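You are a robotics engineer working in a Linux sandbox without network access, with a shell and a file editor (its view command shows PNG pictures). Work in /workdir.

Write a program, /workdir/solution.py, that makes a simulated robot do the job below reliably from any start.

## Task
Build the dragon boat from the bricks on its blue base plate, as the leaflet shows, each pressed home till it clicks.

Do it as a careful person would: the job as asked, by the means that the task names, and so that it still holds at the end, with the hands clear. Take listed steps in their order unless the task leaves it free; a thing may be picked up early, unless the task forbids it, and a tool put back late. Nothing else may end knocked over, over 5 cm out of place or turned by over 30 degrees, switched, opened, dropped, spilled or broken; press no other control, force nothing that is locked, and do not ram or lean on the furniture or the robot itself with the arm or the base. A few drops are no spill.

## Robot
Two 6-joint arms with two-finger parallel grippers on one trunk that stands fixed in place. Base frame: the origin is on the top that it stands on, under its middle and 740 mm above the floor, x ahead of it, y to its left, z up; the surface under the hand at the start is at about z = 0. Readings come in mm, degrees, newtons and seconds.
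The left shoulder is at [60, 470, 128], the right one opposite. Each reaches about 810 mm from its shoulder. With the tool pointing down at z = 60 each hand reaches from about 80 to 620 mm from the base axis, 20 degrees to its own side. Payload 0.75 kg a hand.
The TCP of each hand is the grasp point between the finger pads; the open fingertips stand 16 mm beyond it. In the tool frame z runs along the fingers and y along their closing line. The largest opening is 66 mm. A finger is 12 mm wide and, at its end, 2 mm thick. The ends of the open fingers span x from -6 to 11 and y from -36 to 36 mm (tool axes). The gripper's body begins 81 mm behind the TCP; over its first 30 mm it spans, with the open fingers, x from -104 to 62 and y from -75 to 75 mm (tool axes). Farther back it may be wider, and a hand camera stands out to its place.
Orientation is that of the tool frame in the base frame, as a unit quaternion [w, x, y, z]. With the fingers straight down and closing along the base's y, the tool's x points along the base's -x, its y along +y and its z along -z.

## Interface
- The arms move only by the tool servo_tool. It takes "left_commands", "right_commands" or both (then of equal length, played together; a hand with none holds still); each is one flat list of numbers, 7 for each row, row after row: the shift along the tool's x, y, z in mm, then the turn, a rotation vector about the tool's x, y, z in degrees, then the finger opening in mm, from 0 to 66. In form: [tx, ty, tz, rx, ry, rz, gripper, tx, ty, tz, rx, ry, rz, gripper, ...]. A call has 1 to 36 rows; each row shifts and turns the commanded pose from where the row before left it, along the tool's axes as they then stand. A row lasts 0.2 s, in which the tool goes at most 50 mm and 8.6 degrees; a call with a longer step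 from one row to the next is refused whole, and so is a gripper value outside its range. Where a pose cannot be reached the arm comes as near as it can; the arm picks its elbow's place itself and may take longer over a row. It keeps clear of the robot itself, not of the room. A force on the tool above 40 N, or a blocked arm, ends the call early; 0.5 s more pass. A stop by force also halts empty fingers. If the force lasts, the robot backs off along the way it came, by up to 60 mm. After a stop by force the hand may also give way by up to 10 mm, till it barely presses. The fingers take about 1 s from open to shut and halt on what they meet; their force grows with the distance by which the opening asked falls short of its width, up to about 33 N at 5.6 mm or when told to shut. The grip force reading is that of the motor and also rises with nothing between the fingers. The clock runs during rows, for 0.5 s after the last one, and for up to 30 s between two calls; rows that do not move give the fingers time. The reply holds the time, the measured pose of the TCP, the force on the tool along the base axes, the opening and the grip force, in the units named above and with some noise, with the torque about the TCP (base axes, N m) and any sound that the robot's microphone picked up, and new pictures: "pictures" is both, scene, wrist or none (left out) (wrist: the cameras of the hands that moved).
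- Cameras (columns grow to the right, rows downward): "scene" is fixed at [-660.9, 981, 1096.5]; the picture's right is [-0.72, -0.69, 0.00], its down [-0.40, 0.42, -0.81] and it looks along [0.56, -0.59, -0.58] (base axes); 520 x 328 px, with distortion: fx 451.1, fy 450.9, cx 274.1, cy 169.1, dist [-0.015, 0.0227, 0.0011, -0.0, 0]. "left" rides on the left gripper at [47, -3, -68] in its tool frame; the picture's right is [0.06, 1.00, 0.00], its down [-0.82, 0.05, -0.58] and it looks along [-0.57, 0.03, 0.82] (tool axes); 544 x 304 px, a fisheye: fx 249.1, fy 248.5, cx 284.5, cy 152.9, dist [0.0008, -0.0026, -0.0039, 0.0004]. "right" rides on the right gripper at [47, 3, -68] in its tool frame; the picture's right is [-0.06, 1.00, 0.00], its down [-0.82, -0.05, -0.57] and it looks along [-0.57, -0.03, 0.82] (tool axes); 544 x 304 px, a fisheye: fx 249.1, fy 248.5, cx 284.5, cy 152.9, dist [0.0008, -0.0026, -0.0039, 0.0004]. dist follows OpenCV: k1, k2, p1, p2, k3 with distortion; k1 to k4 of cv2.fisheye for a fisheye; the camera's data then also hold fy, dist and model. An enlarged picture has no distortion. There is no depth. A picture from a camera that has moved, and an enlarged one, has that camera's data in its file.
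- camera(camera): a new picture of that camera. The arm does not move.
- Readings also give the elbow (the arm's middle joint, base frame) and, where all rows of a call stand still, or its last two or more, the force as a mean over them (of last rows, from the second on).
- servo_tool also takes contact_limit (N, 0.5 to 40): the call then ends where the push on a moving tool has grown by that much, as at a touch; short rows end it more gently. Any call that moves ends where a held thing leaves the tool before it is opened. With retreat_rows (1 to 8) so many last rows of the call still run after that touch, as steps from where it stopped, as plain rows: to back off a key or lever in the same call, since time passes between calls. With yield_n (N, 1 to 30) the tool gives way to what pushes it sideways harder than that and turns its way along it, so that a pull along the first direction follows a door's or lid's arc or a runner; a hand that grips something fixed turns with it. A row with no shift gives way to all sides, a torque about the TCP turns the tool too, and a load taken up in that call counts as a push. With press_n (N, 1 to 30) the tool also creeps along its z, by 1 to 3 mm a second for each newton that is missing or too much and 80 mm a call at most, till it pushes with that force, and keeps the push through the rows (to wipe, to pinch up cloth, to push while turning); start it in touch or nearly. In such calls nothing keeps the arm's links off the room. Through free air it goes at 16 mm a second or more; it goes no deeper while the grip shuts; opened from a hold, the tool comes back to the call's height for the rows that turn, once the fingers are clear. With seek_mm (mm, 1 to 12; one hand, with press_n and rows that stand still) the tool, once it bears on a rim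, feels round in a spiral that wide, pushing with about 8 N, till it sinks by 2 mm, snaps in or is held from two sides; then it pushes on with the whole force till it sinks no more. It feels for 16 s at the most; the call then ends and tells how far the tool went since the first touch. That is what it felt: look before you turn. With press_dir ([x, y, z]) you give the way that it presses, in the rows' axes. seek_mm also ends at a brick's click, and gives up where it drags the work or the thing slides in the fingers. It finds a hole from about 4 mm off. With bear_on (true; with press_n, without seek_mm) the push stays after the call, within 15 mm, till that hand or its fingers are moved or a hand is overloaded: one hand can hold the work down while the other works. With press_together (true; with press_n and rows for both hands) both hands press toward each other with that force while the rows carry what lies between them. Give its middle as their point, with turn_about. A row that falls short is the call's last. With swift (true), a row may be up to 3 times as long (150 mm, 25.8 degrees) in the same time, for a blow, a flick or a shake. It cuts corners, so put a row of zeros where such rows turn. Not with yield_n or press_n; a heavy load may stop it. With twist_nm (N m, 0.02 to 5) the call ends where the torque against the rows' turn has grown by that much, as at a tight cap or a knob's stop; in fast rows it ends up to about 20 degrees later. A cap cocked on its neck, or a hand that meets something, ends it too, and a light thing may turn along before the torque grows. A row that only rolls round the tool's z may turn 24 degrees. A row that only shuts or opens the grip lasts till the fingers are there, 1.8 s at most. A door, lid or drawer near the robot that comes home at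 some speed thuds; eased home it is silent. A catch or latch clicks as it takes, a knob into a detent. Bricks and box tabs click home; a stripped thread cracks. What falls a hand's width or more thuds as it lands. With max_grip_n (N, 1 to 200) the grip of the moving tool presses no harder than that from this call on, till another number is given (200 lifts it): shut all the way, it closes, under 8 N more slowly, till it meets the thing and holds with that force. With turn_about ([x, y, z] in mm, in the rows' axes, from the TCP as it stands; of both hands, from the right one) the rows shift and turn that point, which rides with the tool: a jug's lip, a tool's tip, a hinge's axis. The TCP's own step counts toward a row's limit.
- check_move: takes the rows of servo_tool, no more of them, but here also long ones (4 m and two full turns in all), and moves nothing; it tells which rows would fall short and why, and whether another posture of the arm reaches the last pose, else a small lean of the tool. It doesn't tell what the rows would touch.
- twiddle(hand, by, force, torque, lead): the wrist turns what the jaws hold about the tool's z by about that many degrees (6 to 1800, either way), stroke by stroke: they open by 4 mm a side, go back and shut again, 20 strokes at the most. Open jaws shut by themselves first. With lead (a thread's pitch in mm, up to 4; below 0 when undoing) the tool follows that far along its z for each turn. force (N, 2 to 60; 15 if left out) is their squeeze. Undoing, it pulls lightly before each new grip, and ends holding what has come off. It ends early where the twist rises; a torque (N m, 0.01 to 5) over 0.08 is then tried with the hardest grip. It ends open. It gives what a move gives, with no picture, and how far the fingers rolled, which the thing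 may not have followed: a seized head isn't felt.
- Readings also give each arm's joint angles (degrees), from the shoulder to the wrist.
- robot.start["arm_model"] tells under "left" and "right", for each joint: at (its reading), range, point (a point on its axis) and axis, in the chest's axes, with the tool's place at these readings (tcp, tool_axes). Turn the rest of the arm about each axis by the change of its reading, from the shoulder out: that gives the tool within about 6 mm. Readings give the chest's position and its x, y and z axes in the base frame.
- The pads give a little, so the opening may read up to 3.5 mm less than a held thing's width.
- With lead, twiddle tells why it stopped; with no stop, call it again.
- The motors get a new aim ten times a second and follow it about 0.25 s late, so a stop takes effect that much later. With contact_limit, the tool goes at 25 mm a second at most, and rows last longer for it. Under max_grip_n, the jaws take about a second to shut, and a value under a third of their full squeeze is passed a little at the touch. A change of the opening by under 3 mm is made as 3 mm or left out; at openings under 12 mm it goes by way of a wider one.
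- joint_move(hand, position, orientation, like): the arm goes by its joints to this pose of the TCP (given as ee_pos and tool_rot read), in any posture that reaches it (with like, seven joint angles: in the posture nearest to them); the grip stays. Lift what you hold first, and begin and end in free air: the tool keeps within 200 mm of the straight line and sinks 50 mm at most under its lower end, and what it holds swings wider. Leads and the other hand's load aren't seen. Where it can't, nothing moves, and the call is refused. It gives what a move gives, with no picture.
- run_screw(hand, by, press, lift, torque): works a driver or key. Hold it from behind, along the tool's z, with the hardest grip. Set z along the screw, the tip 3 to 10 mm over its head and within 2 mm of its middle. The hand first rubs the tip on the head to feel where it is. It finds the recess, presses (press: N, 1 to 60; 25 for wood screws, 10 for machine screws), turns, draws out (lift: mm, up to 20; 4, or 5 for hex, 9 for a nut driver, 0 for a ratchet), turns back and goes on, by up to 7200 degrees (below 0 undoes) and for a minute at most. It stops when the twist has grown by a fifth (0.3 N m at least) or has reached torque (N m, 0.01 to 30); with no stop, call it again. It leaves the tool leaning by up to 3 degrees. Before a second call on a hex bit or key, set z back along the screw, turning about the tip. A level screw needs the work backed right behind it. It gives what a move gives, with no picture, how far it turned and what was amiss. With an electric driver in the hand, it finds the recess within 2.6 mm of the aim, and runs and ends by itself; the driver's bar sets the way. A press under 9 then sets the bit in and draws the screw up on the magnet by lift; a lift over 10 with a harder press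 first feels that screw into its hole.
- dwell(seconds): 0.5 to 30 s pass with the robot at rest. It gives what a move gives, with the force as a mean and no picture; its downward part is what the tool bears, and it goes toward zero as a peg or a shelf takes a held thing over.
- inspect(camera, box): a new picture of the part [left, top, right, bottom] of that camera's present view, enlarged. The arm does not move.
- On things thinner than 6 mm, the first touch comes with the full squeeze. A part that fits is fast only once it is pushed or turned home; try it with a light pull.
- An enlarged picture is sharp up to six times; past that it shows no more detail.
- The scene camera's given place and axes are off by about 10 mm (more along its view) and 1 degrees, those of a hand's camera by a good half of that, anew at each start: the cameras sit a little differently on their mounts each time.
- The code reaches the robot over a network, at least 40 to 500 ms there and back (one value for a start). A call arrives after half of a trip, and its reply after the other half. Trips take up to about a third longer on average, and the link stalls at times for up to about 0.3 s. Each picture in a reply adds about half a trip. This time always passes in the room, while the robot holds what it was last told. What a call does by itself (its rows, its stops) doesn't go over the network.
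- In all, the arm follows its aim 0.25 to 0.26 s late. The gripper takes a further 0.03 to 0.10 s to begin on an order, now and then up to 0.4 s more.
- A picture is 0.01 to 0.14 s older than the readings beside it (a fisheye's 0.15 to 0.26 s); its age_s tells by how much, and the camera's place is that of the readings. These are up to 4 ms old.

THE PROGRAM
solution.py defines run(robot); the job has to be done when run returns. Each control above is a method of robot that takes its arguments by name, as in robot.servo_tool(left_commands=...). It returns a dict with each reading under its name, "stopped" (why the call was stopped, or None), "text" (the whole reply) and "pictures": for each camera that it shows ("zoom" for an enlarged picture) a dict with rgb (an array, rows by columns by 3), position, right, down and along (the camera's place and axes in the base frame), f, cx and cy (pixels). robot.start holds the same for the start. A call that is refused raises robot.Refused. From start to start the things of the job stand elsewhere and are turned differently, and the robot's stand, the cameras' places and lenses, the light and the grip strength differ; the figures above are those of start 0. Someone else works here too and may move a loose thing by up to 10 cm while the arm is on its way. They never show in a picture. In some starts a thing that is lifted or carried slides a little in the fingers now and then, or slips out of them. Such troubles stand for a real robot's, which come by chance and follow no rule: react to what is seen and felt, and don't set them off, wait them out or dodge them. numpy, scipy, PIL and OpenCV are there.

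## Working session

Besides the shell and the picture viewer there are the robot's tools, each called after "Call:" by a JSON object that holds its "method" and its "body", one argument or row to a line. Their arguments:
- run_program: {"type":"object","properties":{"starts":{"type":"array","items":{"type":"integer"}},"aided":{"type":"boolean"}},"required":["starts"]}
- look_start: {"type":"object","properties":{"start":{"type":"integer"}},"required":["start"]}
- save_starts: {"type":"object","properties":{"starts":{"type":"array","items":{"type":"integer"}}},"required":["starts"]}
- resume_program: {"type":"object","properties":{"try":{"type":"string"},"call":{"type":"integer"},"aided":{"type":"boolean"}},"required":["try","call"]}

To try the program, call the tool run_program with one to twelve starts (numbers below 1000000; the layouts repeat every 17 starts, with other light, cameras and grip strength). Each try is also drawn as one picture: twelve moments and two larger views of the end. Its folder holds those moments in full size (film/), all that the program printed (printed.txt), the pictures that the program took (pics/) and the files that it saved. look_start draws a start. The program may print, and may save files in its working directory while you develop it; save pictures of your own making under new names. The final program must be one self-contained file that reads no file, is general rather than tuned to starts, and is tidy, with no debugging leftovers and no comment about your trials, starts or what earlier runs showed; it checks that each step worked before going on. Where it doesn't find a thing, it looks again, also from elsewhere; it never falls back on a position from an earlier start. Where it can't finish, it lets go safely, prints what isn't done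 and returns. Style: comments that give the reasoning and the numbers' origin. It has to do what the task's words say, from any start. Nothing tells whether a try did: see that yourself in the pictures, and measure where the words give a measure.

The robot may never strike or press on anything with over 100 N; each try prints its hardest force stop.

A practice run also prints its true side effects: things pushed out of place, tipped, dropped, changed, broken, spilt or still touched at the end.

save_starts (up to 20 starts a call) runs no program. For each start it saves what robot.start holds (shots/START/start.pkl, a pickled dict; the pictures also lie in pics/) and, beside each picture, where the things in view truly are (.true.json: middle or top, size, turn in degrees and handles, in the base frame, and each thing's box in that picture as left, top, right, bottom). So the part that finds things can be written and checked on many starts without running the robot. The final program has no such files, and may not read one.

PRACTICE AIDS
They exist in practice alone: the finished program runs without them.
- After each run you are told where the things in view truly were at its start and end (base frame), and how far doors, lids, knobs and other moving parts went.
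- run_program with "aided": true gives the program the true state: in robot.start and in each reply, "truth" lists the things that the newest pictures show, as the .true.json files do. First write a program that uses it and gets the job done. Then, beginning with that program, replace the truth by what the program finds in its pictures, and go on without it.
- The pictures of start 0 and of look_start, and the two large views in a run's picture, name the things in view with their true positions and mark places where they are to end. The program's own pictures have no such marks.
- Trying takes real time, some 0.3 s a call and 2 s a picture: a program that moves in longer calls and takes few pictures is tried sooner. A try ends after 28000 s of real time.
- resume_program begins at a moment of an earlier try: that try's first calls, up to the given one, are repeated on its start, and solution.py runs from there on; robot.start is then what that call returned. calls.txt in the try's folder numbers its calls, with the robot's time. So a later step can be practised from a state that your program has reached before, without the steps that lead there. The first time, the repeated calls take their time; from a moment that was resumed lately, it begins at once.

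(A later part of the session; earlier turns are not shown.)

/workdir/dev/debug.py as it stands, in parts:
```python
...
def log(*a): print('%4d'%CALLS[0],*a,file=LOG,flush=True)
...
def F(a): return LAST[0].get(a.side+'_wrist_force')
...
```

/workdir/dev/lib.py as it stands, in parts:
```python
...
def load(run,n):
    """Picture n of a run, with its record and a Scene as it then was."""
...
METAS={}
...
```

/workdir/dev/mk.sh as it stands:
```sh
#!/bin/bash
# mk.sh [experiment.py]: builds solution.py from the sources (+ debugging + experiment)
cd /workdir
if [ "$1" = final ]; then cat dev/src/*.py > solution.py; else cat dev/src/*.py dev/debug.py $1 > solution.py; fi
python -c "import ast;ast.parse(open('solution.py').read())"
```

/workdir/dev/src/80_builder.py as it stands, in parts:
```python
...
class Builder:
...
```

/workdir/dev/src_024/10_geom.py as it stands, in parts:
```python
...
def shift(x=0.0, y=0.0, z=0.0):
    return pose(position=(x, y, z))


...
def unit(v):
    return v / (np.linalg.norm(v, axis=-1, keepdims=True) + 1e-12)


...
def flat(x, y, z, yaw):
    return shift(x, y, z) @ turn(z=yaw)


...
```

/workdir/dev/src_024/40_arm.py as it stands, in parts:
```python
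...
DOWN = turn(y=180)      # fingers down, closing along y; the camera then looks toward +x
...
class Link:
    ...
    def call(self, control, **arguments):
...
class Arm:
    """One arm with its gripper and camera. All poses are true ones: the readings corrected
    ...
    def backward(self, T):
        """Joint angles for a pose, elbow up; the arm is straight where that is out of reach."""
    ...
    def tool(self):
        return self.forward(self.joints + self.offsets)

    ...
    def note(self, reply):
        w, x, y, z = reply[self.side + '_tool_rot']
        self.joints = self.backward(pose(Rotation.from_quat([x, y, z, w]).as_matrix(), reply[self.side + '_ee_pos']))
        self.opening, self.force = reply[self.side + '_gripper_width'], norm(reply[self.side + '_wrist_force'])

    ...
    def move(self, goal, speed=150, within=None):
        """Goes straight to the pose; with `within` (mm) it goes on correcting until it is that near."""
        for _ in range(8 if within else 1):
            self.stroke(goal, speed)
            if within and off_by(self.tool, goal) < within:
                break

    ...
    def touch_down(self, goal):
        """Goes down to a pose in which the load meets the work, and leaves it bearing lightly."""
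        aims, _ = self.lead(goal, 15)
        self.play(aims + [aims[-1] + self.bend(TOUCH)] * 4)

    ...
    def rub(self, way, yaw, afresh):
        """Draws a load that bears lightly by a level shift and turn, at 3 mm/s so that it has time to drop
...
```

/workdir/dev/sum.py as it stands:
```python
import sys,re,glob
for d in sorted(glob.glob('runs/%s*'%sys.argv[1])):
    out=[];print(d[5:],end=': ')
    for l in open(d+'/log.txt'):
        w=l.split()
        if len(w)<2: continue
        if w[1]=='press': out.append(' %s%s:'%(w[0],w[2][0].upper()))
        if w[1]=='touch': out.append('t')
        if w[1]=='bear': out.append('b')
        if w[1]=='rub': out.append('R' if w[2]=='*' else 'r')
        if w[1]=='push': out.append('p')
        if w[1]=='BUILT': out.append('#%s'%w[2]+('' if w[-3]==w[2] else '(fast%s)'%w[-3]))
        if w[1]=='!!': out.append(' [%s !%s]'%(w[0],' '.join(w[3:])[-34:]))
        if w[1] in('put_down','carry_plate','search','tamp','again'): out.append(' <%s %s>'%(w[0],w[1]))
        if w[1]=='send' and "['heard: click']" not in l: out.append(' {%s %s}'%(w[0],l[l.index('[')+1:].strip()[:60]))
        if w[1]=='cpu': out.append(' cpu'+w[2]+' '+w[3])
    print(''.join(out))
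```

```bash
cd /workdir && sed -n 94,134p runs/024_start41/log.txt | cut -c1-200; grep -c pop runs/024_*/log.txt
```

```text
 313 take right brown 2x6 plate [ 179.7 -204.3    9.5] up [0. 0. 1.] yaw 126 tilt -0 rel -0
 326     held [ 0.7 -0.1 -1.1  0.1  0.1] q 0.96 g 30.8
 326 press right brown 2x6 plate
 329     rel [ 1.8 -0.4 27.3 -0.3 -0.8 -0.1] hand [ 0.7 -0.1 -1.2  0.2  0.3] q 0.93 0.91 plate [223.2  -0.1   9.8 -89.6]
 334     rel [ 1.3  0.3  7.8 -0.1 -0.  -0. ] hand [ 0.8 -0.1 -1.3  0.2  0.4] q 0.94 0.92 plate [223.2   0.    9.7 -89.5]
 335    touch F [1.3, 3.8, 11.3]
 336     rel [ 1.5  0.8  4.2  0.  -0.3 -0.1] hand [ 0.8 -0.1 -1.3  0.2  0.4] q 0.94 0.92 plate [223.   -0.2   9.9 -89.6]
 337    rub * [-2.3 -1.3] -> [ 1.7  0.7  4.2 -0.1] lead [ 0.7 -0.5 -0.4]
 338    rub   [-2.1 -0.9] -> [ 1.5  0.6  4.2 -0.2] lead [ 0.5 -0.9 -0.4]
 339    rub   [-2.  -0.8] -> [-0.2 -0.2  2.9  0. ] lead [ 0.6 -0.8 -0.4]
 340    send servo_tool t867 ['heard: click']
 340    push 14 F [-0.8, -2.2, 17.4] [ 0.1  0.  -0.2  0.1] fast 7 t867
 345   BUILT 7 [-0.1 -0.  -0.1 -0.2 -0.1  0.1] fast 7 t876 0.94
 345 take right brown 2x6 plate [374.4 -89.8   8.8] up [0. 0. 1.] yaw 90 tilt -0 rel -0
 357     held [ 0.  -0.1  0.1 -0.3 -0. ] q 0.93 g 30.8
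 357 press right brown 2x6 plate
 360     rel [ 1.9  2.  29.8  0.4 -0.4 -0.2] hand [ 0.1 -0.2 -0.1 -0.2 -0. ] q 0.94 0.90 plate [223.1  -1.3   9.6 -89.7]
 363     rel [ 1.2  1.   7.3  0.5 -0.  -0.1] hand [ 0.  -0.1  0.1 -0.3  0. ] q 0.94 0.92 plate [222.8  -0.9   9.9 -89.7]
 364    touch F [0.1, 2.7, 10.1]
 365     rel [ 1.2 -0.2  4.   0.2 -0.  -0.1] hand [ 0.  -0.1  0.1 -0.5  0.1] q 0.95 0.91 plate [222.9  -1.3   9.9 -89.7]
 366    rub * [-2.2  0.3] -> [ 0.  -0.1  2.9 -0.1] lead [-0.  -0.4 -0.2]
 367    send servo_tool t925 ['heard: click']
 367    push 14 F [0.6, 0.6, 16.2] [-0.  -0.3 -0.3 -0.2] fast 8 t925
 369    send servo_tool t929 ['heard: pop']
 372 tamp brown 2x6 plate
 382    push 10 F [-0.6, -4.0, 12.6]  fast 7 t955
 383    push 18 F [-1.8, -7.8, 19.3]  fast 7 t958
 384    push 26 F [-0.6, 0.3, 30.3]  fast 7 t960
 397    push 10 F [0.0, -1.0, 10.0]  fast 7 t987
 398    push 18 F [0.4, 1.1, 18.0]  fast 7 t990
 399    push 26 F [0.3, -0.3, 26.7]  fast 7 t992
 403 tamp brown 2x6 plate
 413    push 10 F [1.4, 1.4, 15.3]  fast 7 t1020
 414    push 18 F [1.1, 4.2, 22.5]  fast 7 t1022
 415    push 26 F [-0.9, -2.0, 26.6]  fast 7 t1025
 424    push 10 F [0.6, 1.8, 14.6]  fast 7 t1043
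 425    push 18 F [-0.5, -1.1, 23.2]  fast 7 t1045
 426    push 26 F [-0.9, -5.8, 25.5]  fast 7 t1048
 430   BUILT 8 [ 0.1  0.1 -0.2 -0.1  0.1 -0.1] fast 7 t1055 0.94
 430 take left green 2x2 brick [194.7 240.7   9. ] up [0.  0.1 1. ] yaw 93 tilt 0 rel -0
 442     held [-0.9  0.   0.1  0.   0.3] q 0.83 g 30.4
runs/024_start21/log.txt:0
runs/024_start30/log.txt:1
runs/024_start31/log.txt:0
runs/024_start33/log.txt:6
runs/024_start35/log.txt:0
runs/024_start41/log.txt:1
runs/024_start42/log.txt:0
runs/024_start43/log.txt:0
runs/024_start45/log.txt:0
runs/024_start46/log.txt:0
```

```bash
cd /workdir && for r in 21 30 31 33 35 41 42 43 45 46; do awk -v r=$r '/press .* brown/{on=1} on&&/rel \[/{l=$0} on&&/BUILT/{print r, l; on=0}' runs/024_start$r/log.txt | cut -c1-120; done; python dev/sum.py 024 | cut -c1-400
```

```text
21  357     rel [ 1.2  1.3  4.4 -0.1  0.  -0.1] hand [ 0.4 -0.2 -0.2  0.1  0.2] q 0.93 0.92 plate [194.2  -0.1   9.3 -89
21  388     rel [ 0.1 -0.1  3.3  0.2  0.1 -0.2] hand [-0.4  0.2  0.9  0.   0. ] q 0.91 0.92 plate [194.7  -0.9   9.6 -89
30  316     rel [ 1.1 -0.9  4.1 -0.1  0.1 -0.1] hand [0.9 0.2 0.1 0.1 0.2] q 0.93 0.94 plate [219.1  -1.2   8.5 -89.6]
30  346     rel [ 1.2 -0.5  4.1 -0.1  0.3 -0. ] hand [ 0.6 -0.2 -0.6  0.   0. ] q 0.95 0.96 plate [219.2  -1.5   8.9 -89
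31  373     rel [ 1.5 -0.9  4.3 -0.3 -0.2 -0. ] hand [-0.1 -0.1 -0.4  0.1  0.2] q 0.93 0.92 plate [213.4   4.4   8.8 -90
31  408     rel [ 0.2 -0.1  3.3  0.2  0.   0. ] hand [-0.3 -0.1 -0.2 -0.1  0.1] q 0.93 0.94 plate [213.3   5.    9.  -90
33  485     rel [ 1.5 -0.1  4.1 -0.1  0.1  0. ] hand [-0.4  0.1 -0.8  0.2  0.1] q 0.91 0.90 plate [194.8 -44.9   9.1 -90
33  512     rel [ 2.2 -0.9  4.2 -0.4 -0.   0.1] hand [-0.6 -0.1  0.2 -0.2  0.7] q 0.92 0.89 plate [194.1 -44.6   9.3 -90
35  362     rel [ 2.9 -0.1  4.2 -0.  -0.4 -0.2] hand [-0.1 -0.  -1.  -0.1  0.3] q 0.94 0.91 plate [204.9   0.7  10.1 -89
35  413     rel [1.1 0.9 4.1 0.1 0.1 0.1] hand [-0.7 -0.  -1.2 -0.1  0.6] q 0.93 0.91 plate [204.8  -1.   10.4 -89.9]
41  336     rel [ 1.5  0.8  4.2  0.  -0.3 -0.1] hand [ 0.8 -0.1 -1.3  0.2  0.4] q 0.94 0.92 plate [223.   -0.2   9.9 -89
41  365     rel [ 1.2 -0.2  4.   0.2 -0.  -0.1] hand [ 0.  -0.1  0.1 -0.5  0.1] q 0.95 0.91 plate [222.9  -1.3   9.9 -89
42  362     rel [ 0.5  0.2  5.4  0.1  0.6 -0.1] hand [0.1 0.1 0.1 0.1 0.2] q 0.89 0.93 plate [188.5   7.3   8.6 -88.6]
42  392     rel [ 1.1 -0.6  4.   0.  -0.1 -0.1] hand [-1.4  0.1  0.5 -0.3  0.1] q 0.93 0.95 plate [188.3   7.4   8.7 -88
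43  354     rel [ 2.6  1.1  4.2  0.  -0.3  0. ] hand [-0.9 -0.1 -0.7 -0.2  0.5] q 0.92 0.91 plate [194.8   4.5   8.7 -90
43  386     rel [ 1.9  0.3  4.1  0.  -0.2  0.1] hand [-0.9 -0.1 -0.  -0.1  0.5] q 0.91 0.91 plate [194.2   3.5   8.8 -89
45  414     rel [ 2.1  0.1  4.1  0.1 -0.1  0. ] hand [-0.2 -0.1 -0.1 -0.1  0.1] q 0.95 0.94 plate [205.4   0.4   9.1 -89
45  441     rel [ 2.3 -0.5  4.   0.   0.1  0.3] hand [ 0.4 -0.3 -0.3 -0.2 -0.1] q 0.94 0.93 plate [203.6   0.2   9.1 -89
46  313     rel [ 1.1 -0.5  4.1 -0.1  0.1 -0.1] hand [ 0.7 -0.  -0.2  0.2 -0.2] q 0.90 0.92 plate [206.9   4.6   9.2 -92
46  336     rel [ 1.3 -0.6  4.   0.  -0.   0.1] hand [ 0.4  0.1 -0.1 -0.   0.6] q 0.92 0.93 plate [206.8   4.3   9.2 -92
024_start21:  <96 carry_plate> 143L:tpp#1 169R:tRp#2 203L:tRrrppp#3 241R:tRrrp#4 275R:tRpp#5 314R:tRp#6 345R:tbRrrrp#7 379R:tp#8 410L:tRp#9 432L:tbRp#10 464R:tbRrp#11 502R:tRp#12 <520 again> [520 !2x2 slope is not where it was seen] <525 search> 541L:tpp#13 568R:tRp#14 597R:tRrp#15 <630 put_down> 652R:tbRrrp#16 680L:tRrp#17 <716 put_down> 736R:tRp#18 <773 put_down> 795R:tRrrrpppp#19 831R:tRrrRrrrp
024_start30:  96L:tbRrppp#1 130R:tbRp#2 169L:tRpp#3 205L:tRrrrrRrrrrp#4 241R:tRrrpp#5 272R:tRp#6 304R:tRrp#7 337R:tRp#8 367L:tRrp#9 395L:tbRrp#10 426L:tbRp#11 452R:tRrp#12 478L:tbRRrrrrppp#13 511L:tRp#14 <529 again> 538R:tRpp#15 <568 put_down> 586R:tRp#16 616L:tRp#17 <649 put_down> 676R:tRrp#18 707R:tbRrrrrRrrrp#19 742R:tRrrR {757 'heard: pop']}bRrrrrp#20 cpu44 t1514
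024_start31:  <91 again> <93 again> 107L:tRpp#1 <123 again> 135L: [151 !the boat is not where it was seen] <157 put_down> <165 search> 195R:tRrrp#2 230R:tRrpp#3 265L:tRrp#4 291R:tpp#5 328R:tRp#6 362R:tbRrrrrRrp#7 401R:tp#8 429L:tRp#9 456L:tRrp#10 487L:tp#11 523R:tRrppp#12 550L:tbRppp#13 584R:tRp#14 614R:tp#15 642L:tRrrrrRrrrrbRrrrrRrrrrRrrrrRtRrrrrRrrrrbRrrrrRrrrrRrRrrrrp#16 744L:tRrrrp#17 775R:tp
024_start33:  <84 carry_plate> 209L:tppp#1 249R:tbRrp#2 281L:tpppp [317 !the boat is not where it was seen]#3 345L:tRrp#4 375R: [383 ! 2x4 brick has slid in the fingers] <387 put_down> 408R:tRRpp#5 443R:tRrppp#6 474R:tRrp#7 504R:tRp#8 533L:tRp#9 560L:tRrp#10 592L:tRp#11 624R:tRp#12 <643 again> [643 !pe lies otherwise than it was seen] <653 again> 663L:tbRrRrrrrbRrrrrRrrrrRrrrrRrrtbRRp#13 732R:tRrp
024_start35:  <104 put_down> <111 carry_plate> 156L:tRrppp#1 190R:tp#2 220L:tRrrrpp#3 256L:tRp#4 286R:tpp#5 315R:tRrp#6 349R:tRrrrrRp#7 <384 put_down> 404R:tRrp#8 442L:tRp#9 470L:tbRp#10 499L:tbRp#11 538R:tRpp#12 569L:tbRrppp#13 599L:tp#14 630L:tRp#15 664L:tbRrrrrRrrrrbRrpp#16 715L:tRp#17 <749 put_down> 769R:tp#18 796R:tp#19 823R:tRrrrrRrp#20 cpu51 t1778
024_start41:  <87 again> <91 again> [91 !ck lies otherwise than it was seen] <98 again> [98 !ck lies otherwise than it was seen] <105 again> [105 !ck lies otherwise than it was seen] 125L:tpp#1 153R:tRrp#2 189L:tbRrpp#3 228L:tp#4 255R:tRrppp#5 293R:tRrp#6 326R:tRrrp#7 357R:tRp {369 'heard: pop']} <372 tamp>pppppp <403 tamp>pppppp#8(fast7) 442L:tRrrrrRrrrrbRRrRrrRrtRp#9(fast8) 495L:tRp#10(fast9) 52
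024_start42:  <77 carry_plate> 118L:tpp#1 144R:tbRrrp#2 174L:tRrrrrpp#3 212R:tRrrrrRrrrrbRrrrrRrrrrRrrrrRrrrrtRpp#4 280R:tRrpp#5 312R:tRrp#6 342R:tRrrrrRrrrrbRrrrrRrp#7 385R:tRp#8 412L:tRp#9 437L:tbRrrrRbRp#10 476L:tp#11 507R:tRp#12 533L:tRp#13 560L:tRp#14 593R:tp#15 625L:tRrrrrbRrrrrRrrrrRrrrrRrrrrtRrrrrRrrrrbRrRrrrrpp#16 707L:tRrrrrp#17 734L:tbRp#18 764R:tbRrp#19 792R:tRrp#20 cpu39 t1558
024_start43:  <92 carry_plate> 134L:tRrrpp#1 169L:tbRrp#2 206L:tRrrpp#3 243L:tRrp#4 275R:tRrpp#5 309R:tRrp#6 344R:tRrp#7 376R:tRrrRp#8 414L:tRp#9 445L:tbRp#10 <465 again> [465 !2x2 brick is not where it was seen] <469 search> 485L:tRp#11 518R:tRp#12 544L:tbRrrpp#13 574L:tRp#14 602L:tp#15 635L:tbRrrrrRbRrpp#16 681L:tRp#17 <721 put_down> 740R:tRrrrrRrrrrbRrrrrRrrrrRrrrrRrrrrtRrp#18 812R:tRrp#19 842R
024_start45:  <93 put_down> <119 put_down> <127 carry_plate> 164L:tRrpp#1 194R:tp#2 228L:tRrpp#3 267R:tRrrRrrrrbRrrrRrrrrRrrRrrp#4 330R:tRrpp#5 368R:tRrrp#6 403L:tRp#7 432R:tRp#8 460L:tRrrp#9 486L:tRp#10 517L:tRp#11 547R:tRp#12 573L:tbRp#13 603L:tRrrrrp#14 <644 put_down> 665R:tRp#15 693R:tp#16 719L:tRp#17 753R:tRp#18 781R:tp#19 810R:tRp#20 cpu51 t1613
024_start46:  95L:tRrrpp#1 128R:tbRp#2 163L:tRppp#3 196L:tRrrrrp#4 <217 again> [217 !2x4 brick is not where it was seen] <222 search> 236R:tRrpp#5 273R:tRrp#6 304R:tRp#7 329R:tRp#8 357L:tRp#9 383L:tbRrp#10 409L:tRrrrrp#11 442R:tRp#12 [467 !se properly on the green 2x2 slope] [482 !se properly on the green 2x2 slope] {503 'stopped in row 4 (left hand): the held thing left the tool;} [503 !anded pos
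```

```bash
cd /workdir && sed -n '/press .* green 2x2 brick/,/BUILT/p' runs/024_start31/log.txt | awk '/press/{n++} n==3' | cut -c1-150 | grep -v "rub  " | head -60
```

```text
 642 press left green 2x2 brick
 647     rel [ 2.3  1.1 24.9  0.4  1.   0.2] hand [ 1.1  0.2 -0.1  0.2 -0. ] q 0.86 0.91 plate [212.7   5.1   8.6 -90.2]
 651     rel [ 1.2 -0.1  7.6  0.1  0.3 -0.2] hand [ 1.1  0.2 -0.   0.2 -0. ] q 0.87 0.93 plate [213.    5.5   8.7 -90.2]
 652    touch F [3.6, -13.3, 1.4]
 653     rel [ 2.   0.1  4.1 -0.1 -0.  -0. ] hand [ 1.1  0.2 -0.1  0.3 -0.1] q 0.89 0.95 plate [212.8   5.4   8.6 -90.1]
 654    rub * [-3.  -0.2] -> [-1.   0.1  4.   0.2] lead [ 0.2  0.6 -0.1]
 659    rub * [-2.5 -0.2] -> [-3.8  0.3 10.3  0.1] lead [ 0.   0.1 -0.2]
 664     rel [-2.1  0.1  5.7 -0.5  0.5  0.1] hand [ 1.1  0.2 -0.1  0.3 -0.1] q 0.87 0.93 plate [213.    5.1   8.6 -90.1]
 665    bear 2.9 [-1.6  0.2  6.7  0.1]
 666    rub * [2.6 1. ] -> [-0.4  0.9  6.2  0.1] lead [ 0.1 -0.4  0.3]
 671    rub * [3.1 0. ] -> [ 1.5 -1.5  6.2  0. ] lead [ 0.3 -0.4  0.3]
 676    rub * [-3.1 -2.1] -> [-1.9 -2.5  4.3  0. ] lead [ 0.1  0.5 -0.2]
 681    rub * [-0.6  2. ] -> [-1.   0.2  5.5  0. ] lead [0.3 0.1 0.3]
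 682     rel [-0.6  0.2  5.5 -0.8  0.2  0. ] hand [ 1.1  0.2 -0.1  0.3 -0. ] q 0.87 0.93 plate [213.    5.5   8.7 -90.1]
 690     rel [1.1 0.2 5.7 0.1 0.3 0.2] hand [ 1.1  0.2 -0.2  0.5  0. ] q 0.86 0.94 plate [212.7   5.5   8.7 -90.1]
 691    touch F [1.2, -5.1, 0.1]
 692     rel [ 0.6 -0.6  4.2 -0.4  0.1  0.2] hand [ 1.1  0.2 -0.1  0.5  0. ] q 0.89 0.93 plate [212.7   5.6   9.1 -90.1]
 693    rub * [-1.2  1.4] -> [-2.1  0.6  4.7  0. ] lead [ 0.2 -0.2  0.2]
 698    rub * [-1.5  0.5] -> [-3.9  0.2  7.2  0.1] lead [ 0.1 -0.3 -0.2]
 703     rel [-4.2 -1.   4.4 -0.7  0.9 -0.1] hand [ 1.1  0.2 -0.1  0.4  0.1] q 0.85 0.93 plate [213.4   4.9   7.9 -90.1]
 704    bear 1.6 [-4.2 -1.   4.4  0. ]
 705    rub * [5.1 2.2] -> [ 5.3  1.9  7.7 -0. ] lead [0.4 0.2 0.1]
 710    rub * [ 3.7 -1.4] -> [4.  1.  4.9 0.1] lead [ 0.1  0.2 -0.3]
 715    rub * [-2.   0.7] -> [ 0.7 -0.   7.1 -0.2] lead [ 0.   0.6 -0.3]
 717    rub * [-1.4  1.3] -> [-1.5  0.1 10.1 -0.2] lead [ 0.2 -1.4 -0.4]
 722     rel [-0.1 -0.   3.2 -0.9  0.7  0. ] hand [ 1.1  0.2 -0.2  0.5  0.1] q 0.87 0.94 plate [212.6   8.    8.4 -90.2]
 723    send servo_tool t1650 ['heard: click']
 723    push 14 F [1.3, -5.1, 16.3] [-0.  -0.1 -0.1 -0.1] fast 16 t1650
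 729   BUILT 16 [ 0.1  0.   0.1 -0.1  0.6 -0.1] fast 16 t1661 0.91
```

```bash
cd /workdir && sed -n '/press .* green 2x2 brick/,/BUILT/p' runs/024_start31/log.txt | awk '/press/{n++} n==3' | cut -c1-150 | sed -n 5,32p;  sed -n '/press .* green 2x2 brick/,/BUILT/p' runs/024_start42/log.txt | awk '/press/{n++} n==3' | cut -c1-150 | grep -v "rub  " | head -60
```

```text
 653     rel [ 2.   0.1  4.1 -0.1 -0.  -0. ] hand [ 1.1  0.2 -0.1  0.3 -0.1] q 0.89 0.95 plate [212.8   5.4   8.6 -90.1]
 654    rub * [-3.  -0.2] -> [-1.   0.1  4.   0.2] lead [ 0.2  0.6 -0.1]
 655    rub   [ 1.5 -0.1] -> [2.6 1.1 4.3 0.2] lead [-0.1  0.5  0.4]
 656    rub   [-3.1 -1.2] -> [0.1 0.3 5.4 0.2] lead [-0.3  0.4  0.5]
 657    rub   [-0.3 -0.8] -> [-0.7 -1.7  9.7 -0.1] lead [ 0.  -0.2  0.4]
 658    rub   [0.9 2.1] -> [ 0.6  0.1 11.9 -0.1] lead [ 0.2 -0.6 -0.3]
 659    rub * [-2.5 -0.2] -> [-3.8  0.3 10.3  0.1] lead [ 0.   0.1 -0.2]
 660    rub   [ 3.4 -0.3] -> [-0.4 -0.5  8.4  0. ] lead [-0.1  0.2  0.2]
 661    rub   [-0.9  0.8] -> [-2.6  0.5  7.9 -0. ] lead [ 0.1 -0.3  0.2]
 662    rub   [ 2.2 -0.6] -> [ 0.1 -0.6  5.6  0.1] lead [-0.   0.4 -0.1]
 663    rub   [-1.4  0.9] -> [-1.7  0.2  5.7  0.2] lead [0.2 0.2 0.4]
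 664     rel [-2.1  0.1  5.7 -0.5  0.5  0.1] hand [ 1.1  0.2 -0.1  0.3 -0.1] q 0.87 0.93 plate [213.    5.1   8.6 -90.1]
 665    bear 2.9 [-1.6  0.2  6.7  0.1]
 666    rub * [2.6 1. ] -> [-0.4  0.9  6.2  0.1] lead [ 0.1 -0.4  0.3]
 667    rub   [ 0.9 -0.2] -> [0.3 1.1 4.4 0.2] lead [-0.2 -0.1  0.5]
 668    rub   [-0.6 -0.7] -> [-0.6 -1.   5.7 -0.1] lead [ 0.1 -0.2  0.4]
 669    rub   [0.8 2.3] -> [2.8 2.4 5.  0. ] lead [ 0.1  0.1 -0.2]
 670    rub   [-3.2 -1.9] -> [-1.2 -0.   5.6  0.1] lead [-0.  -0.1 -0.1]
 671    rub * [3.1 0. ] -> [ 1.5 -1.5  6.2  0. ] lead [ 0.3 -0.4  0.3]
 672    rub   [-0.8  1.9] -> [ 0.4 -0.5  4.2  0.2] lead [0.4 0.4 0.5]
 673    rub   [0.9 0.8] -> [0.9 1.1 4.6 0.2] lead [ 0.3 -0.2  0.6]
 674    rub   [ 0.  -1.6] -> [ 0.4 -1.   7.6 -0.3] lead [-0.  -0.7  0.4]
 675    rub   [0.7 1.5] -> [ 2.3  0.7  6.6 -0.1] lead [ 0.2  0.1 -0.3]
 676    rub * [-3.1 -2.1] -> [-1.9 -2.5  4.3  0. ] lead [ 0.1  0.5 -0.2]
 677    rub   [2.3 2. ] -> [ 2.1 -0.1  6.4  0.2] lead [ 0.1 -0.2  0.4]
 678    rub   [-2.5 -0.8] -> [-0.7 -0.9  5.1 -0.1] lead [-0.1  0.2  0.2]
 679    rub   [1.2 0.1] -> [ 1.  -0.7  6.5  0. ] lead [-0.1 -0.3 -0.1]
 680    rub   [-1.5 -0.2] -> [-0.6 -1.1  5.8  0. ] lead [0.2 0.2 0.2]
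 625 press left green 2x2 brick
 628     rel [ 1.4  0.3 29.6  0.8  0.2 -0.1] hand [-0.2 -0.1 -1.4  0.1 -0. ] q 0.91 0.90 plate [188.    7.    8.9 -88.5]
 632     rel [1.1 1.  8.  0.3 0.2 0.1] hand [-0.2 -0.1 -1.4  0.1  0. ] q 0.92 0.93 plate [187.9   6.8   9.  -88.5]
 633    touch F [2.1, -10.2, 2.2]
 634     rel [0.2 0.1 3.6 0.1 0.4 0.1] hand [-0.2 -0.1 -1.5  0.3  0. ] q 0.94 0.92 plate [187.9   6.4   8.9 -88.5]
 635    rub * [-2.1 -0.2] -> [-2.7  0.3  3.6  0.1] lead [-0.1  0.1  0.3]
 640     rel [ 1.4  0.5  4.5  0.2  0.9 -0.3] hand [-0.1 -0.1 -1.4  0.4  0. ] q 0.94 0.92 plate [188.1   9.6   8.4 -88.4]
 641    bear 1.7 [ 0.6  0.8  4.5 -0.3]
 642    rub * [-1.6 -0. ] -> [-1.9  0.7  6.1 -0.2] lead [ 0.  -0.4 -0.4]
 647    rub * [ 1.  -1.3] -> [0.5 0.2 3.9 0. ] lead [-0.4 -0.2 -0.2]
 652    rub * [-3.5 -2.1] -> [-0.2 -1.3  5.7  0. ] lead [-0.2  0.5  0.3]
 657    rub * [-3.4 -1.5] -> [-2.4  0.3  6.1  0.1] lead [-0.3 -0.2  0.2]
 662     rel [-4.2 -1.   5.6 -0.6  1.9  0.1] hand [-0.1 -0.1 -1.4  0.2  0. ] q 0.91 0.92 plate [187.8   9.1   8.8 -88.3]
 667     rel [ 1.2 -0.7  6.2 -0.2  0.2  0.2] hand [-0.2 -0.1 -1.5  0.3  0.1] q 0.94 0.92 plate [188.    9.1   8.6 -88.4]
 668    touch F [2.0, -5.8, -0.1]
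 669     rel [0.1 0.7 4.2 0.2 0.2 0.2] hand [-0.2 -0.1 -1.5  0.3  0.1] q 0.94 0.92 plate [187.9   8.8   8.8 -88.4]
 670    rub * [-0.2 -1.7] -> [-0.8  0.5  4.1  0.2] lead [-0.5 -0.   0.4]
 675    rub * [ 0.4 -1.5] -> [-0.2  0.1  4.6  0. ] lead [-0.3 -0.2  0.2]
 680     rel [ 1.5  1.   8.3  0.4 -0.4  0.2] hand [-0.2 -0.1 -1.5  0.3  0.1] q 0.94 0.93 plate [187.6   8.9   8.8 -88.4]
 681    bear 5.5 [-0.2  0.2  3.9  0. ]
 682    rub * [0.6 1.5] -> [-0.2  0.5  3.8 -0.1] lead [ 0.1 -0.3  0.3]
 684    rub * [ 1.4 -1.4] -> [0.1 0.6 3.6 0.1] lead [-0.4 -0.4 -0.2]
 689    push 14 F [-1.3, 0.8, 10.3] [0.9 0.4 0.5 0.1] fast 15 t1315
 690    send servo_tool t1317 ['heard: click']
 690    push 20 F [-0.6, 0.3, 17.3] [ 0.9  0.2  0.5 -0. ] fast 16 t1317
 696   BUILT 16 [0.2 0.1 0.6 0.2 0.3 0. ] fast 16 t1327 0.94
```

```bash
cd /workdir && grep -n "" runs/024_start31/calls.txt | sed -n 652,662p | cut -c1-330; for r in 21 30 31 33 35 41 42 43 45 46; do awk -v r=$r '/press /{arm=$3; n=0; mx=0} /rub /{s=$0; sub(/.*-> \[/,"",s); split(s,a," "); n++; if(a[3]+0>mx)mx=a[3]+0} /BUILT/{if(mx>4.9) printf "%s#%s%s(%d,%.1f) ", r,$3,substr(arm,1,1),n,mx; mx=0}' runs/024_start$r/log.txt; echo; done
```

```text
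652:652 1517.1 s servo_tool
653:653 1517.5 s inspect
654:654 1519.9 s servo_tool
655:655 1521.6 s servo_tool
656:656 1523.8 s servo_tool
657:657 1525.3 s servo_tool
658:658 1527.2 s servo_tool
659:659 1529.2 s servo_tool
660:660 1531.5 s servo_tool
661:661 1533.4 s servo_tool
662:662 1535.2 s servo_tool


31#16l(53,11.9) 

35#16l(12,6.2) 

42#4r(31,7.3) 42#7r(17,5.5) 42#16l(42,8.2) 
43#16l(8,8.8) 
45#4r(23,5.8) 
```

```bash
cd /workdir && cat > dev/exp/drift.py <<'E'
def build(s):
    arm=s.arms[0]; rng=np.random.default_rng(0)
    for goal in (flat(213,-80,100,-90)@DOWN,flat(213,80,100,-90)@DOWN):
        arm.move(shift(z=30)@goal); arm.move(goal,60,within=1.3); arm.touch_down(shift(z=-3)@goal)
        j0=arm.joints; z0=arm.tool[2,3]; log('pose',j0,arm.aim-j0)
        for n in range(30):
            a=rng.uniform(0,6.28); way=(goal[:2,3]-arm.tool[:2,3]+1.0*np.array([np.cos(a),np.sin(a)])); way+=0.5*unit(way)
            arm.rub(way,0,n%5==0)
            log('   j',np.array2string(arm.joints-j0,precision=2),'z %.1f'%(arm.tool[2,3]-z0),'F',F(arm),'t%.1f'%LAST[0]['clock'])
        for n in range(5):
            arm.note(s.link.call('dwell',seconds=2)); log('   d',np.array2string(arm.joints-j0,precision=2),'z %.1f'%(arm.tool[2,3]-z0))
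Builder.build=build
Builder.withdraw=lambda s:None
relq=lambda a:''
E
dev/mk.sh dev/exp/drift.py
```

```text
(no output)
```

Call:
{"method": "run_program", "body": {
  "starts": [31]
}}

```text
start 31: the program crashed; ended at 16 s after 5 calls; force stops 0; side effects: none; picture: runs/025_start31/film.png
truly, at the start (base frame, mm): blue base plate middle [221.0, -2.0, 14.0], turned 90.0 degrees; red two-by-four brick middle [445.0, 46.0, 21.0], turned -129.0 degrees; red two-by-two brick middle [311.0, -151.0, 21.0], turned 92.0 degrees; red two-by-four brick middle [145.0, 203.0, 17.0], turned -82.0 degrees; yellow two-by-four brick middle [315.0, -221.0, 21.0], turned 87.0 degrees; yellow two-by-four brick middle [297.0, 164.0, 21.0], turned 128.0 degrees; yellow two-by-four brick middle [244.0, -309.0, 21.0], turned -166.0 degrees; brown two-by-six building plate middle [162.0, -186.0, 14.0], turned 159.0 degrees; brown two-by-six building plate middle [374.0, -89.0, 14.0], turned 90.0 degrees; white two-by-two brick middle [444.0, 275.0, 21.0], turned -157.0 degrees; white two-by-two brick middle [374.0, 212.0, 21.0], turned 89.0 degrees; green two-by-two brick middle [426.0, 155.0, 21.0], turned -157.0 degrees; green two-by-two brick middle [367.0, 347.0, 21.0], turned -11.0 degrees; beige round brick middle [441.0, -49.0, 21.0], turned -98.0 degrees; beige round brick middle [417.0, -178.0, 21.0], turned 52.0 degrees; green two-by-two sloped brick middle [222.0, 252.0, 21.0], turned -77.0 degrees
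truly, at the end (base frame, mm): blue base plate middle [221.0, -2.0, 14.0], turned 90.0 degrees; red two-by-four brick middle [445.0, 46.0, 21.0], turned -129.0 degrees; red two-by-two brick middle [311.0, -151.0, 21.0], turned 92.0 degrees; red two-by-four brick middle [145.0, 203.0, 17.0], turned -82.0 degrees; yellow two-by-four brick middle [315.0, -221.0, 21.0], turned 87.0 degrees; yellow two-by-four brick middle [297.0, 164.0, 21.0], turned 128.0 degrees; yellow two-by-four brick middle [244.0, -309.0, 21.0], turned -166.0 degrees; brown two-by-six building plate middle [162.0, -186.0, 14.0], turned 159.0 degrees; brown two-by-six building plate middle [374.0, -89.0, 14.0], turned 90.0 degrees; white two-by-two brick middle [444.0, 275.0, 21.0], turned -157.0 degrees; white two-by-two brick middle [374.0, 212.0, 21.0], turned 89.0 degrees; green two-by-two brick middle [426.0, 155.0, 21.0], turned -157.0 degrees; green two-by-two brick middle [367.0, 347.0, 21.0], turned -11.0 degrees; beige round brick middle [441.0, -49.0, 21.0], turned -98.0 degrees; beige round brick middle [417.0, -178.0, 21.0], turned 52.0 degrees; green two-by-two sloped brick middle [222.0, 252.0, 21.0], turned -77.0 degrees
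Traceback (most recent call last):
  File "solution.py", line 1946, in run
    try: _run(robot)
         ~~~~^^^^^^^
  File "solution.py", line 1865, in run
    builder.build()
    ~~~~~~~~~~~~~^^
  File "solution.py", line 1955, in build
    arm.rub(way,0,n%5==0)
    ~~~~~~~^^^^^^^^^^^^^^
  File "solution.py", line 1888, in g
    if after: after(r,*a,**k)
              ~~~~~^^^^^^^^^^
  File "solution.py", line 1939, in <lambda>
    hook(Arm,'rub',after=lambda r,a,w,y,afresh:log('   rub','*' if afresh else ' ',(inverse(B[0].scene.plate)[:2,:2]@w),'->',relq(a),'lead',(a.aim-a.joints)[3:]))
                                                                                    ~~~~~~~^^^^^^^^^^^^^^^^^^
  File "solution.py", line 38, in inverse
    return pose(T[:3, :3].T, -T[:3, :3].T @ T[:3, 3])
                ~^^^^^^^^
TypeError: 'NoneType' object is not subscriptable
```

```bash
cd /workdir && sed -i 's/    arm=s.arms\[0\]; rng/    s.scene.plate=np.eye(4); arm=s.arms[0]; rng/' dev/exp/drift.py && dev/mk.sh dev/exp/drift.py
```

```text
(no output)
```

Call:
{"method": "run_program", "body": {
  "starts": [31]
}}

```text
start 31: the program ran to its end; ended at 175 s after 79 calls; force stops 0; side effects: none; picture: runs/026_start31/film.png
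truly, at the start (base frame, mm): blue base plate middle [221.0, -2.0, 14.0], turned 90.0 degrees; red two-by-four brick middle [445.0, 46.0, 21.0], turned -129.0 degrees; red two-by-two brick middle [311.0, -151.0, 21.0], turned 92.0 degrees; red two-by-four brick middle [145.0, 203.0, 17.0], turned -82.0 degrees; yellow two-by-four brick middle [315.0, -221.0, 21.0], turned 87.0 degrees; yellow two-by-four brick middle [297.0, 164.0, 21.0], turned 128.0 degrees; yellow two-by-four brick middle [244.0, -309.0, 21.0], turned -166.0 degrees; brown two-by-six building plate middle [162.0, -186.0, 14.0], turned 159.0 degrees; brown two-by-six building plate middle [374.0, -89.0, 14.0], turned 90.0 degrees; white two-by-two brick middle [444.0, 275.0, 21.0], turned -157.0 degrees; white two-by-two brick middle [374.0, 212.0, 21.0], turned 89.0 degrees; green two-by-two brick middle [426.0, 155.0, 21.0], turned -157.0 degrees; green two-by-two brick middle [367.0, 347.0, 21.0], turned -11.0 degrees; beige round brick middle [441.0, -49.0, 21.0], turned -98.0 degrees; beige round brick middle [417.0, -178.0, 21.0], turned 52.0 degrees; green two-by-two sloped brick middle [222.0, 252.0, 21.0], turned -77.0 degrees
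truly, at the end (base frame, mm): blue base plate middle [221.0, -2.0, 14.0], turned 90.0 degrees; red two-by-four brick middle [445.0, 46.0, 21.0], turned -129.0 degrees; red two-by-two brick middle [311.0, -151.0, 21.0], turned 92.0 degrees; red two-by-four brick middle [145.0, 203.0, 17.0], turned -82.0 degrees; yellow two-by-four brick middle [315.0, -221.0, 21.0], turned 87.0 degrees; yellow two-by-four brick middle [297.0, 164.0, 21.0], turned 128.0 degrees; yellow two-by-four brick middle [244.0, -309.0, 21.0], turned -166.0 degrees; brown two-by-six building plate middle [162.0, -186.0, 14.0], turned 159.0 degrees; brown two-by-six building plate middle [374.0, -89.0, 14.0], turned 90.0 degrees; white two-by-two brick middle [444.0, 275.0, 21.0], turned -157.0 degrees; white two-by-two brick middle [374.0, 212.0, 21.0], turned 89.0 degrees; green two-by-two brick middle [426.0, 155.0, 21.0], turned -157.0 degrees; green two-by-two brick middle [367.0, 347.0, 21.0], turned -11.0 degrees; beige round brick middle [441.0, -49.0, 21.0], turned -98.0 degrees; beige round brick middle [417.0, -178.0, 21.0], turned 52.0 degrees; green two-by-two sloped brick middle [222.0, 252.0, 21.0], turned -77.0 degrees
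The dragon boat is built.
```

```bash
cd /workdir && grep -v rub runs/026_start31/log.txt | cut -c1-130
```

```text
   4    touch F [-0.4, 4.1, -2.9]
   4 pose [-74.5  52.3  32.5   0.2  96.   15.7] [ 0.  -0.9  0.9 -0.1 -0.6  0. ]
   5    j [ 0.04 -0.19  0.57 -0.51 -0.41  0.15] z -1.1 F [0.9, -6.1, -2.3] t15.7
   6    j [ 0.02 -0.24 -0.06 -0.14  0.09  0.49] z 2.7 F [-1.2, 3.8, -1.2] t17.3
   7    j [ 0.01 -0.08 -1.03  0.24  0.46  0.69] z 6.2 F [-3.3, 9.3, -2.5] t19.0
   8    j [ 0.04 -0.05  0.74  0.15  0.69  0.7 ] z -3.3 F [4.0, -16.0, 2.2] t20.5
   9    j [ 0.02 -0.06  0.51 -0.23 -0.98  0.72] z -2.1 F [3.8, -10.7, 0.6] t24.0
  10    j [ 0.04 -0.52  1.24  0.03 -1.24  1.01] z -1.3 F [4.2, -15.5, 0.7] t25.6
  11    j [ 0.03 -0.7  -0.33 -0.33 -0.73  0.97] z 8.7 F [1.7, -6.2, 1.8] t27.7
  12    j [ 0.02 -0.7   0.94 -0.77 -0.02  1.08] z 2.1 F [1.3, -1.7, -0.9] t29.7
  13    j [ 0.06 -0.64  1.32 -0.49 -1.21  1.31] z -0.5 F [0.9, -4.5, -1.3] t32.4
  14    j [ 0.02 -0.86  0.87 -0.1  -1.25  1.8 ] z 4.0 F [-2.2, 7.8, -1.9] t34.2
  15    j [ 0.02 -0.61  0.91 -0.08 -0.62  1.8 ] z 1.3 F [-1.7, 5.0, -2.3] t35.7
  16    j [ 0.06 -0.83  0.44  0.21 -0.94  2.18] z 6.0 F [-0.6, 3.1, -1.2] t37.5
  17    j [ 0.02 -0.69 -0.14 -0.17  0.2   2.11] z 7.6 F [-2.2, 7.2, -2.2] t39.4
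  18    j [ 0.03 -0.7   1.1   0.13 -0.87  2.31] z 1.2 F [2.6, -13.1, 1.6] t41.2
  19    j [ 0.05 -0.85  0.52 -0.35 -1.17  2.28] z 5.8 F [0.5, -2.8, 0.4] t43.3
  20    j [ 0.02 -0.99  0.61  0.08  0.02  2.62] z 6.7 F [-0.8, 0.4, -0.7] t45.5
  21    j [ 0.04 -1.08 -0.3   0.   -0.07  2.63] z 12.3 F [-4.3, 12.9, -1.7] t48.0
  22    j [ 0.02 -0.78  0.77 -0.77  0.49  2.7 ] z 3.8 F [-1.6, 7.2, -2.6] t50.1
  23    j [ 0.03 -0.86 -0.37 -0.17  0.35  2.93] z 10.5 F [-3.2, 13.5, -2.1] t52.8
  24    j [ 0.02 -0.81 -0.38 -0.55  1.27  2.88] z 10.0 F [-2.6, 12.5, -2.7] t54.5
  25    j [ 0.02 -0.62  0.06  0.44  0.51  3.23] z 5.9 F [1.4, -6.5, 0.2] t57.4
  26    j [-0.   -0.88  0.88  0.08 -0.36  3.16] z 4.2 F [-2.4, 7.5, -1.8] t59.4
  27    j [ 0.   -0.7   0.86 -0.37 -1.14  3.21] z 2.5 F [-0.4, 3.4, -1.8] t61.6
  28    j [ 0.02 -0.72  0.86 -0.42 -1.02  3.23] z 2.7 F [0.5, -0.2, -0.5] t63.2
  29    j [ 0.03 -0.65  1.28 -0.85 -0.96  3.19] z -0.2 F [-0.9, 1.1, -2.8] t64.6
  30    j [ 0.05 -0.86  0.35 -0.2  -1.03  3.43] z 6.8 F [0.2, -0.6, -0.5] t66.5
  31    j [ 0.05 -0.75  1.05  0.08 -0.66  3.79] z 2.0 F [-0.2, -3.4, -0.8] t68.5
  32    j [ 0.03 -0.46  0.2   0.15 -1.24  3.77] z 3.5 F [3.1, -10.7, 1.7] t70.4
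  33    j [ 0.04 -0.73  1.33 -0.69 -0.72  3.71] z 0.4 F [0.3, 1.0, -0.6] t72.6
  34    j [ 0.05 -0.86  1.12 -0.36 -2.01  4.15] z 2.8 F [2.3, -7.6, 1.3] t74.9
  35    d [ 0.06 -0.84  1.04 -0.36 -1.95  4.16] z 3.0
  36    d [ 0.06 -0.88  1.07 -0.36 -1.95  4.16] z 3.2
  37    d [ 0.06 -0.83  0.95 -0.36 -1.88  4.16] z 3.3
  38    d [ 0.06 -0.82  0.9  -0.36 -1.84  4.16] z 3.5
  39    d [ 0.07 -0.8   0.82 -0.36 -1.78  4.17] z 3.7
  44    touch F [-1.0, 1.2, 1.2]
  44 pose [-68.7  15.9  95.   -0.   69.5  21.5] [ 0.3  0.5  0.6 -0.1 -0.  -0.3]
  45    j [ 0.01  0.02  0.1  -0.01 -0.37 -0.15] z -0.6 F [-1.4, 0.5, 0.6] t104.6
  46    j [-0.03  0.04  0.22  0.08  0.14 -0.22] z -1.4 F [-0.9, 1.0, 0.6] t106.5
  47    j [ 0.09  0.07  0.21  0.38 -0.24 -0.53] z -1.5 F [-0.4, 2.1, 0.7] t108.5
  48    j [ 0.11  0.08  0.19 -0.24 -0.62 -0.45] z -1.5 F [-0.9, 1.0, 1.2] t110.6
  49    j [ 0.14  0.09  0.26 -0.28 -0.33 -0.41] z -1.9 F [0.2, -0.1, 1.6] t112.5
  50    j [ 0.12  0.13  0.43 -0.1  -0.34 -0.81] z -3.0 F [-0.2, 0.0, 0.7] t114.3
  51    j [ 0.08  0.11  0.47 -0.57 -0.81 -0.85] z -3.1 F [-0.4, -0.6, 0.6] t115.9
  52    j [ 0.12  0.29  0.3  -0.03 -1.1  -1.16] z -3.6 F [-1.2, 1.5, 1.1] t118.0
  53    j [ 0.09  0.34  0.23  0.33 -0.43 -1.65] z -3.6 F [0.1, 1.2, 0.0] t119.8
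  54    j [ 0.08  0.3   0.32 -0.21 -0.2  -1.79] z -3.7 F [1.0, -0.6, -0.1] t121.7
  55    j [ 0.1   0.3   0.33 -0.38 -0.41 -1.87] z -3.8 F [-1.5, 4.7, -0.4] t123.6
  56    j [ 0.14  0.25  0.37 -0.16 -0.3  -2.07] z -3.6 F [-2.0, 3.1, 0.2] t125.2
  57    j [ 0.13  0.28  0.32 -0.34 -0.74 -2.1 ] z -3.6 F [0.0, 3.8, 0.9] t127.1
  58    j [ 0.12  0.33  0.23 -0.11 -0.35 -2.52] z -3.5 F [1.0, -1.3, 1.0] t128.9
  59    j [ 0.12  0.27  0.35 -0.65 -0.15 -2.32] z -3.7 F [-1.2, -0.7, -0.9] t130.7
  60    j [ 0.17  0.28  0.27 -0.23 -0.65 -2.66] z -3.4 F [-2.0, 5.6, -0.4] t133.1
  61    j [ 0.13  0.33  0.37  0.21 -0.6  -2.86] z -4.2 F [0.3, -4.1, 1.2] t134.9
  62    j [ 0.15  0.29  0.44 -0.51 -0.82 -2.74] z -4.3 F [-1.6, 3.7, -0.7] t137.1
  63    j [ 0.21  0.36  0.22 -0.39 -0.36 -2.89] z -3.7 F [-2.7, 4.3, -0.4] t139.1
  64    j [ 0.21  0.35  0.23  0.15 -0.89 -3.24] z -3.7 F [-0.4, 1.6, 0.7] t140.7
  65    j [ 0.16  0.41  0.14 -0.34 -0.7  -3.28] z -3.7 F [-0.8, 0.4, -0.9] t142.6
  66    j [ 0.15  0.41  0.17 -0.11  0.14 -3.78] z -3.8 F [-2.2, 2.4, 0.5] t144.7
  67    j [ 0.19  0.44  0.1   0.1  -0.49 -4.14] z -3.7 F [-0.7, 2.8, 0.5] t147.0
  68    j [ 0.2   0.45  0.09 -0.01 -0.28 -4.17] z -3.7 F [0.5, -1.2, 0.1] t148.7
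  69    j [ 0.16  0.38  0.17 -0.54  0.48 -4.11] z -3.6 F [-1.0, 1.9, -0.7] t150.6
  70    j [ 0.16  0.38  0.4   0.05 -0.37 -4.64] z -4.7 F [-1.1, -0.4, 0.1] t153.0
  71    j [ 0.17  0.43  0.36 -0.68 -0.83 -4.52] z -4.9 F [1.0, -2.5, 1.1] t154.9
  72    j [ 0.17  0.36  0.42 -0.4  -0.83 -4.79] z -4.7 F [-1.8, 1.9, -0.6] t156.8
  73    j [ 0.19  0.39  0.39  0.1  -0.21 -4.95] z -4.7 F [-1.1, 2.6, -0.7] t158.7
  74    j [ 0.22  0.35  0.4  -0.18 -0.95 -4.98] z -4.5 F [-0.5, 1.8, 0.7] t160.6
  75    d [ 0.23  0.37  0.37 -0.18 -0.94 -4.97] z -4.5
  76    d [ 0.24  0.39  0.33 -0.18 -0.93 -4.96] z -4.5
  77    d [ 0.24  0.41  0.29 -0.18 -0.9  -4.96] z -4.4
  78    d [ 0.24  0.42  0.26 -0.18 -0.89 -4.96] z -4.4
  79    d [ 0.25  0.43  0.25 -0.18 -0.89 -4.95] z -4.4
  79 cpu 0 t175
```

```bash
cd /workdir && cat > tmp/t10.py <<'E'
exec(open('/workdir/dev/lib.py').read())
import re
rows=[]
for d in sorted(glob.glob('/workdir/runs/%s_*'%sys.argv[1])):
    run=d.split('/')[-1]; load(run,5); M=METAS[run]; n=0
    for l in open(d+'/log.txt'):
        w=l.split()
        if w[1]=='press': n=0; side=w[2]; j3=None; zs=[]
        if w[1]=='touch' and j3 is None:
            m=M[min(k for k in M if k>int(w[0]))]; a=Arm.__new__(Arm); a.shoulder=np.array([60,470 if side=='left' else -470,128.]); j3=a.backward(m['tool'])[2]-m['offsets'][2]
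        if w[1]=='rub': n+=1
        if w[1]=='BUILT': rows.append((j3,n,int(w[2]),int(run[9:])))
r=np.array(rows)
for lo,hi in ((0,35),(35,45),(45,55),(55,65),(65,75),(75,90),(90,180)):
    s=r[(r[:,0]>=lo)&(r[:,0]<hi)]
    if len(s): print(lo,hi,len(s),'mean %.1f'%s[:,1].mean(),'big',[(int(a[3]),int(a[2]),int(a[1])) for a in s if a[1]>9])
for k in range(1,21): s=r[r[:,2]==k]; print(k,sorted(s[:,1].astype(int).tolist()),end='; ')
E
python tmp/t10.py 024
```

```text
0 35 1 mean 0.0 big []
35 45 6 mean 19.8 big [(31, 16, 53), (35, 16, 12), (42, 16, 42)]
45 55 3 mean 18.3 big [(42, 4, 31), (45, 4, 23)]
55 65 18 mean 2.7 big []
65 75 14 mean 2.6 big [(42, 7, 17)]
75 90 69 mean 2.6 big [(33, 13, 27), (46, 20, 24)]
90 180 85 mean 2.4 big [(30, 4, 10), (41, 9, 19), (43, 18, 32), (46, 17, 10)]
1 [0, 0, 0, 0, 1, 2, 2, 2, 3, 3]; 2 [0, 0, 1, 1, 1, 2, 2, 2, 3, 3]; 3 [0, 1, 1, 2, 2, 2, 3, 3, 4, 5]; 4 [0, 1, 2, 2, 2, 3, 5, 10, 23, 31]; 5 [0, 0, 1, 2, 2, 2, 2, 2, 2, 3]; 6 [1, 1, 1, 2, 2, 2, 2, 2, 2, 3]; 7 [1, 1, 2, 2, 2, 3, 4, 6, 7, 17]; 8 [0, 0, 1, 1, 1, 1, 1, 1, 2, 4]; 9 [1, 1, 1, 1, 1, 1, 1, 2, 3, 19]; 10 [1, 1, 1, 1, 1, 2, 2, 2, 2, 6]; 11 [0, 0, 1, 1, 1, 1, 1, 2, 2, 5]; 12 [1, 1, 1, 1, 1, 1, 1, 2, 2, 2]; 13 [0, 1, 1, 1, 1, 1, 2, 3, 6, 27]; 14 [0, 1, 1, 1, 1, 1, 1, 1, 2, 5]; 15 [0, 0, 0, 0, 0, 1, 1, 1, 2, 3]; 16 [0, 1, 1, 2, 2, 3, 8, 12, 42, 53]; 17 [1, 1, 1, 1, 2, 4, 5, 5, 10]; 18 [0, 0, 1, 1, 1, 1, 2, 2, 32]; 19 [0, 0, 0, 2, 2, 2, 2, 4, 9]; 20 [1, 2, 2, 2, 6, 7, 7, 9, 24]; 
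```

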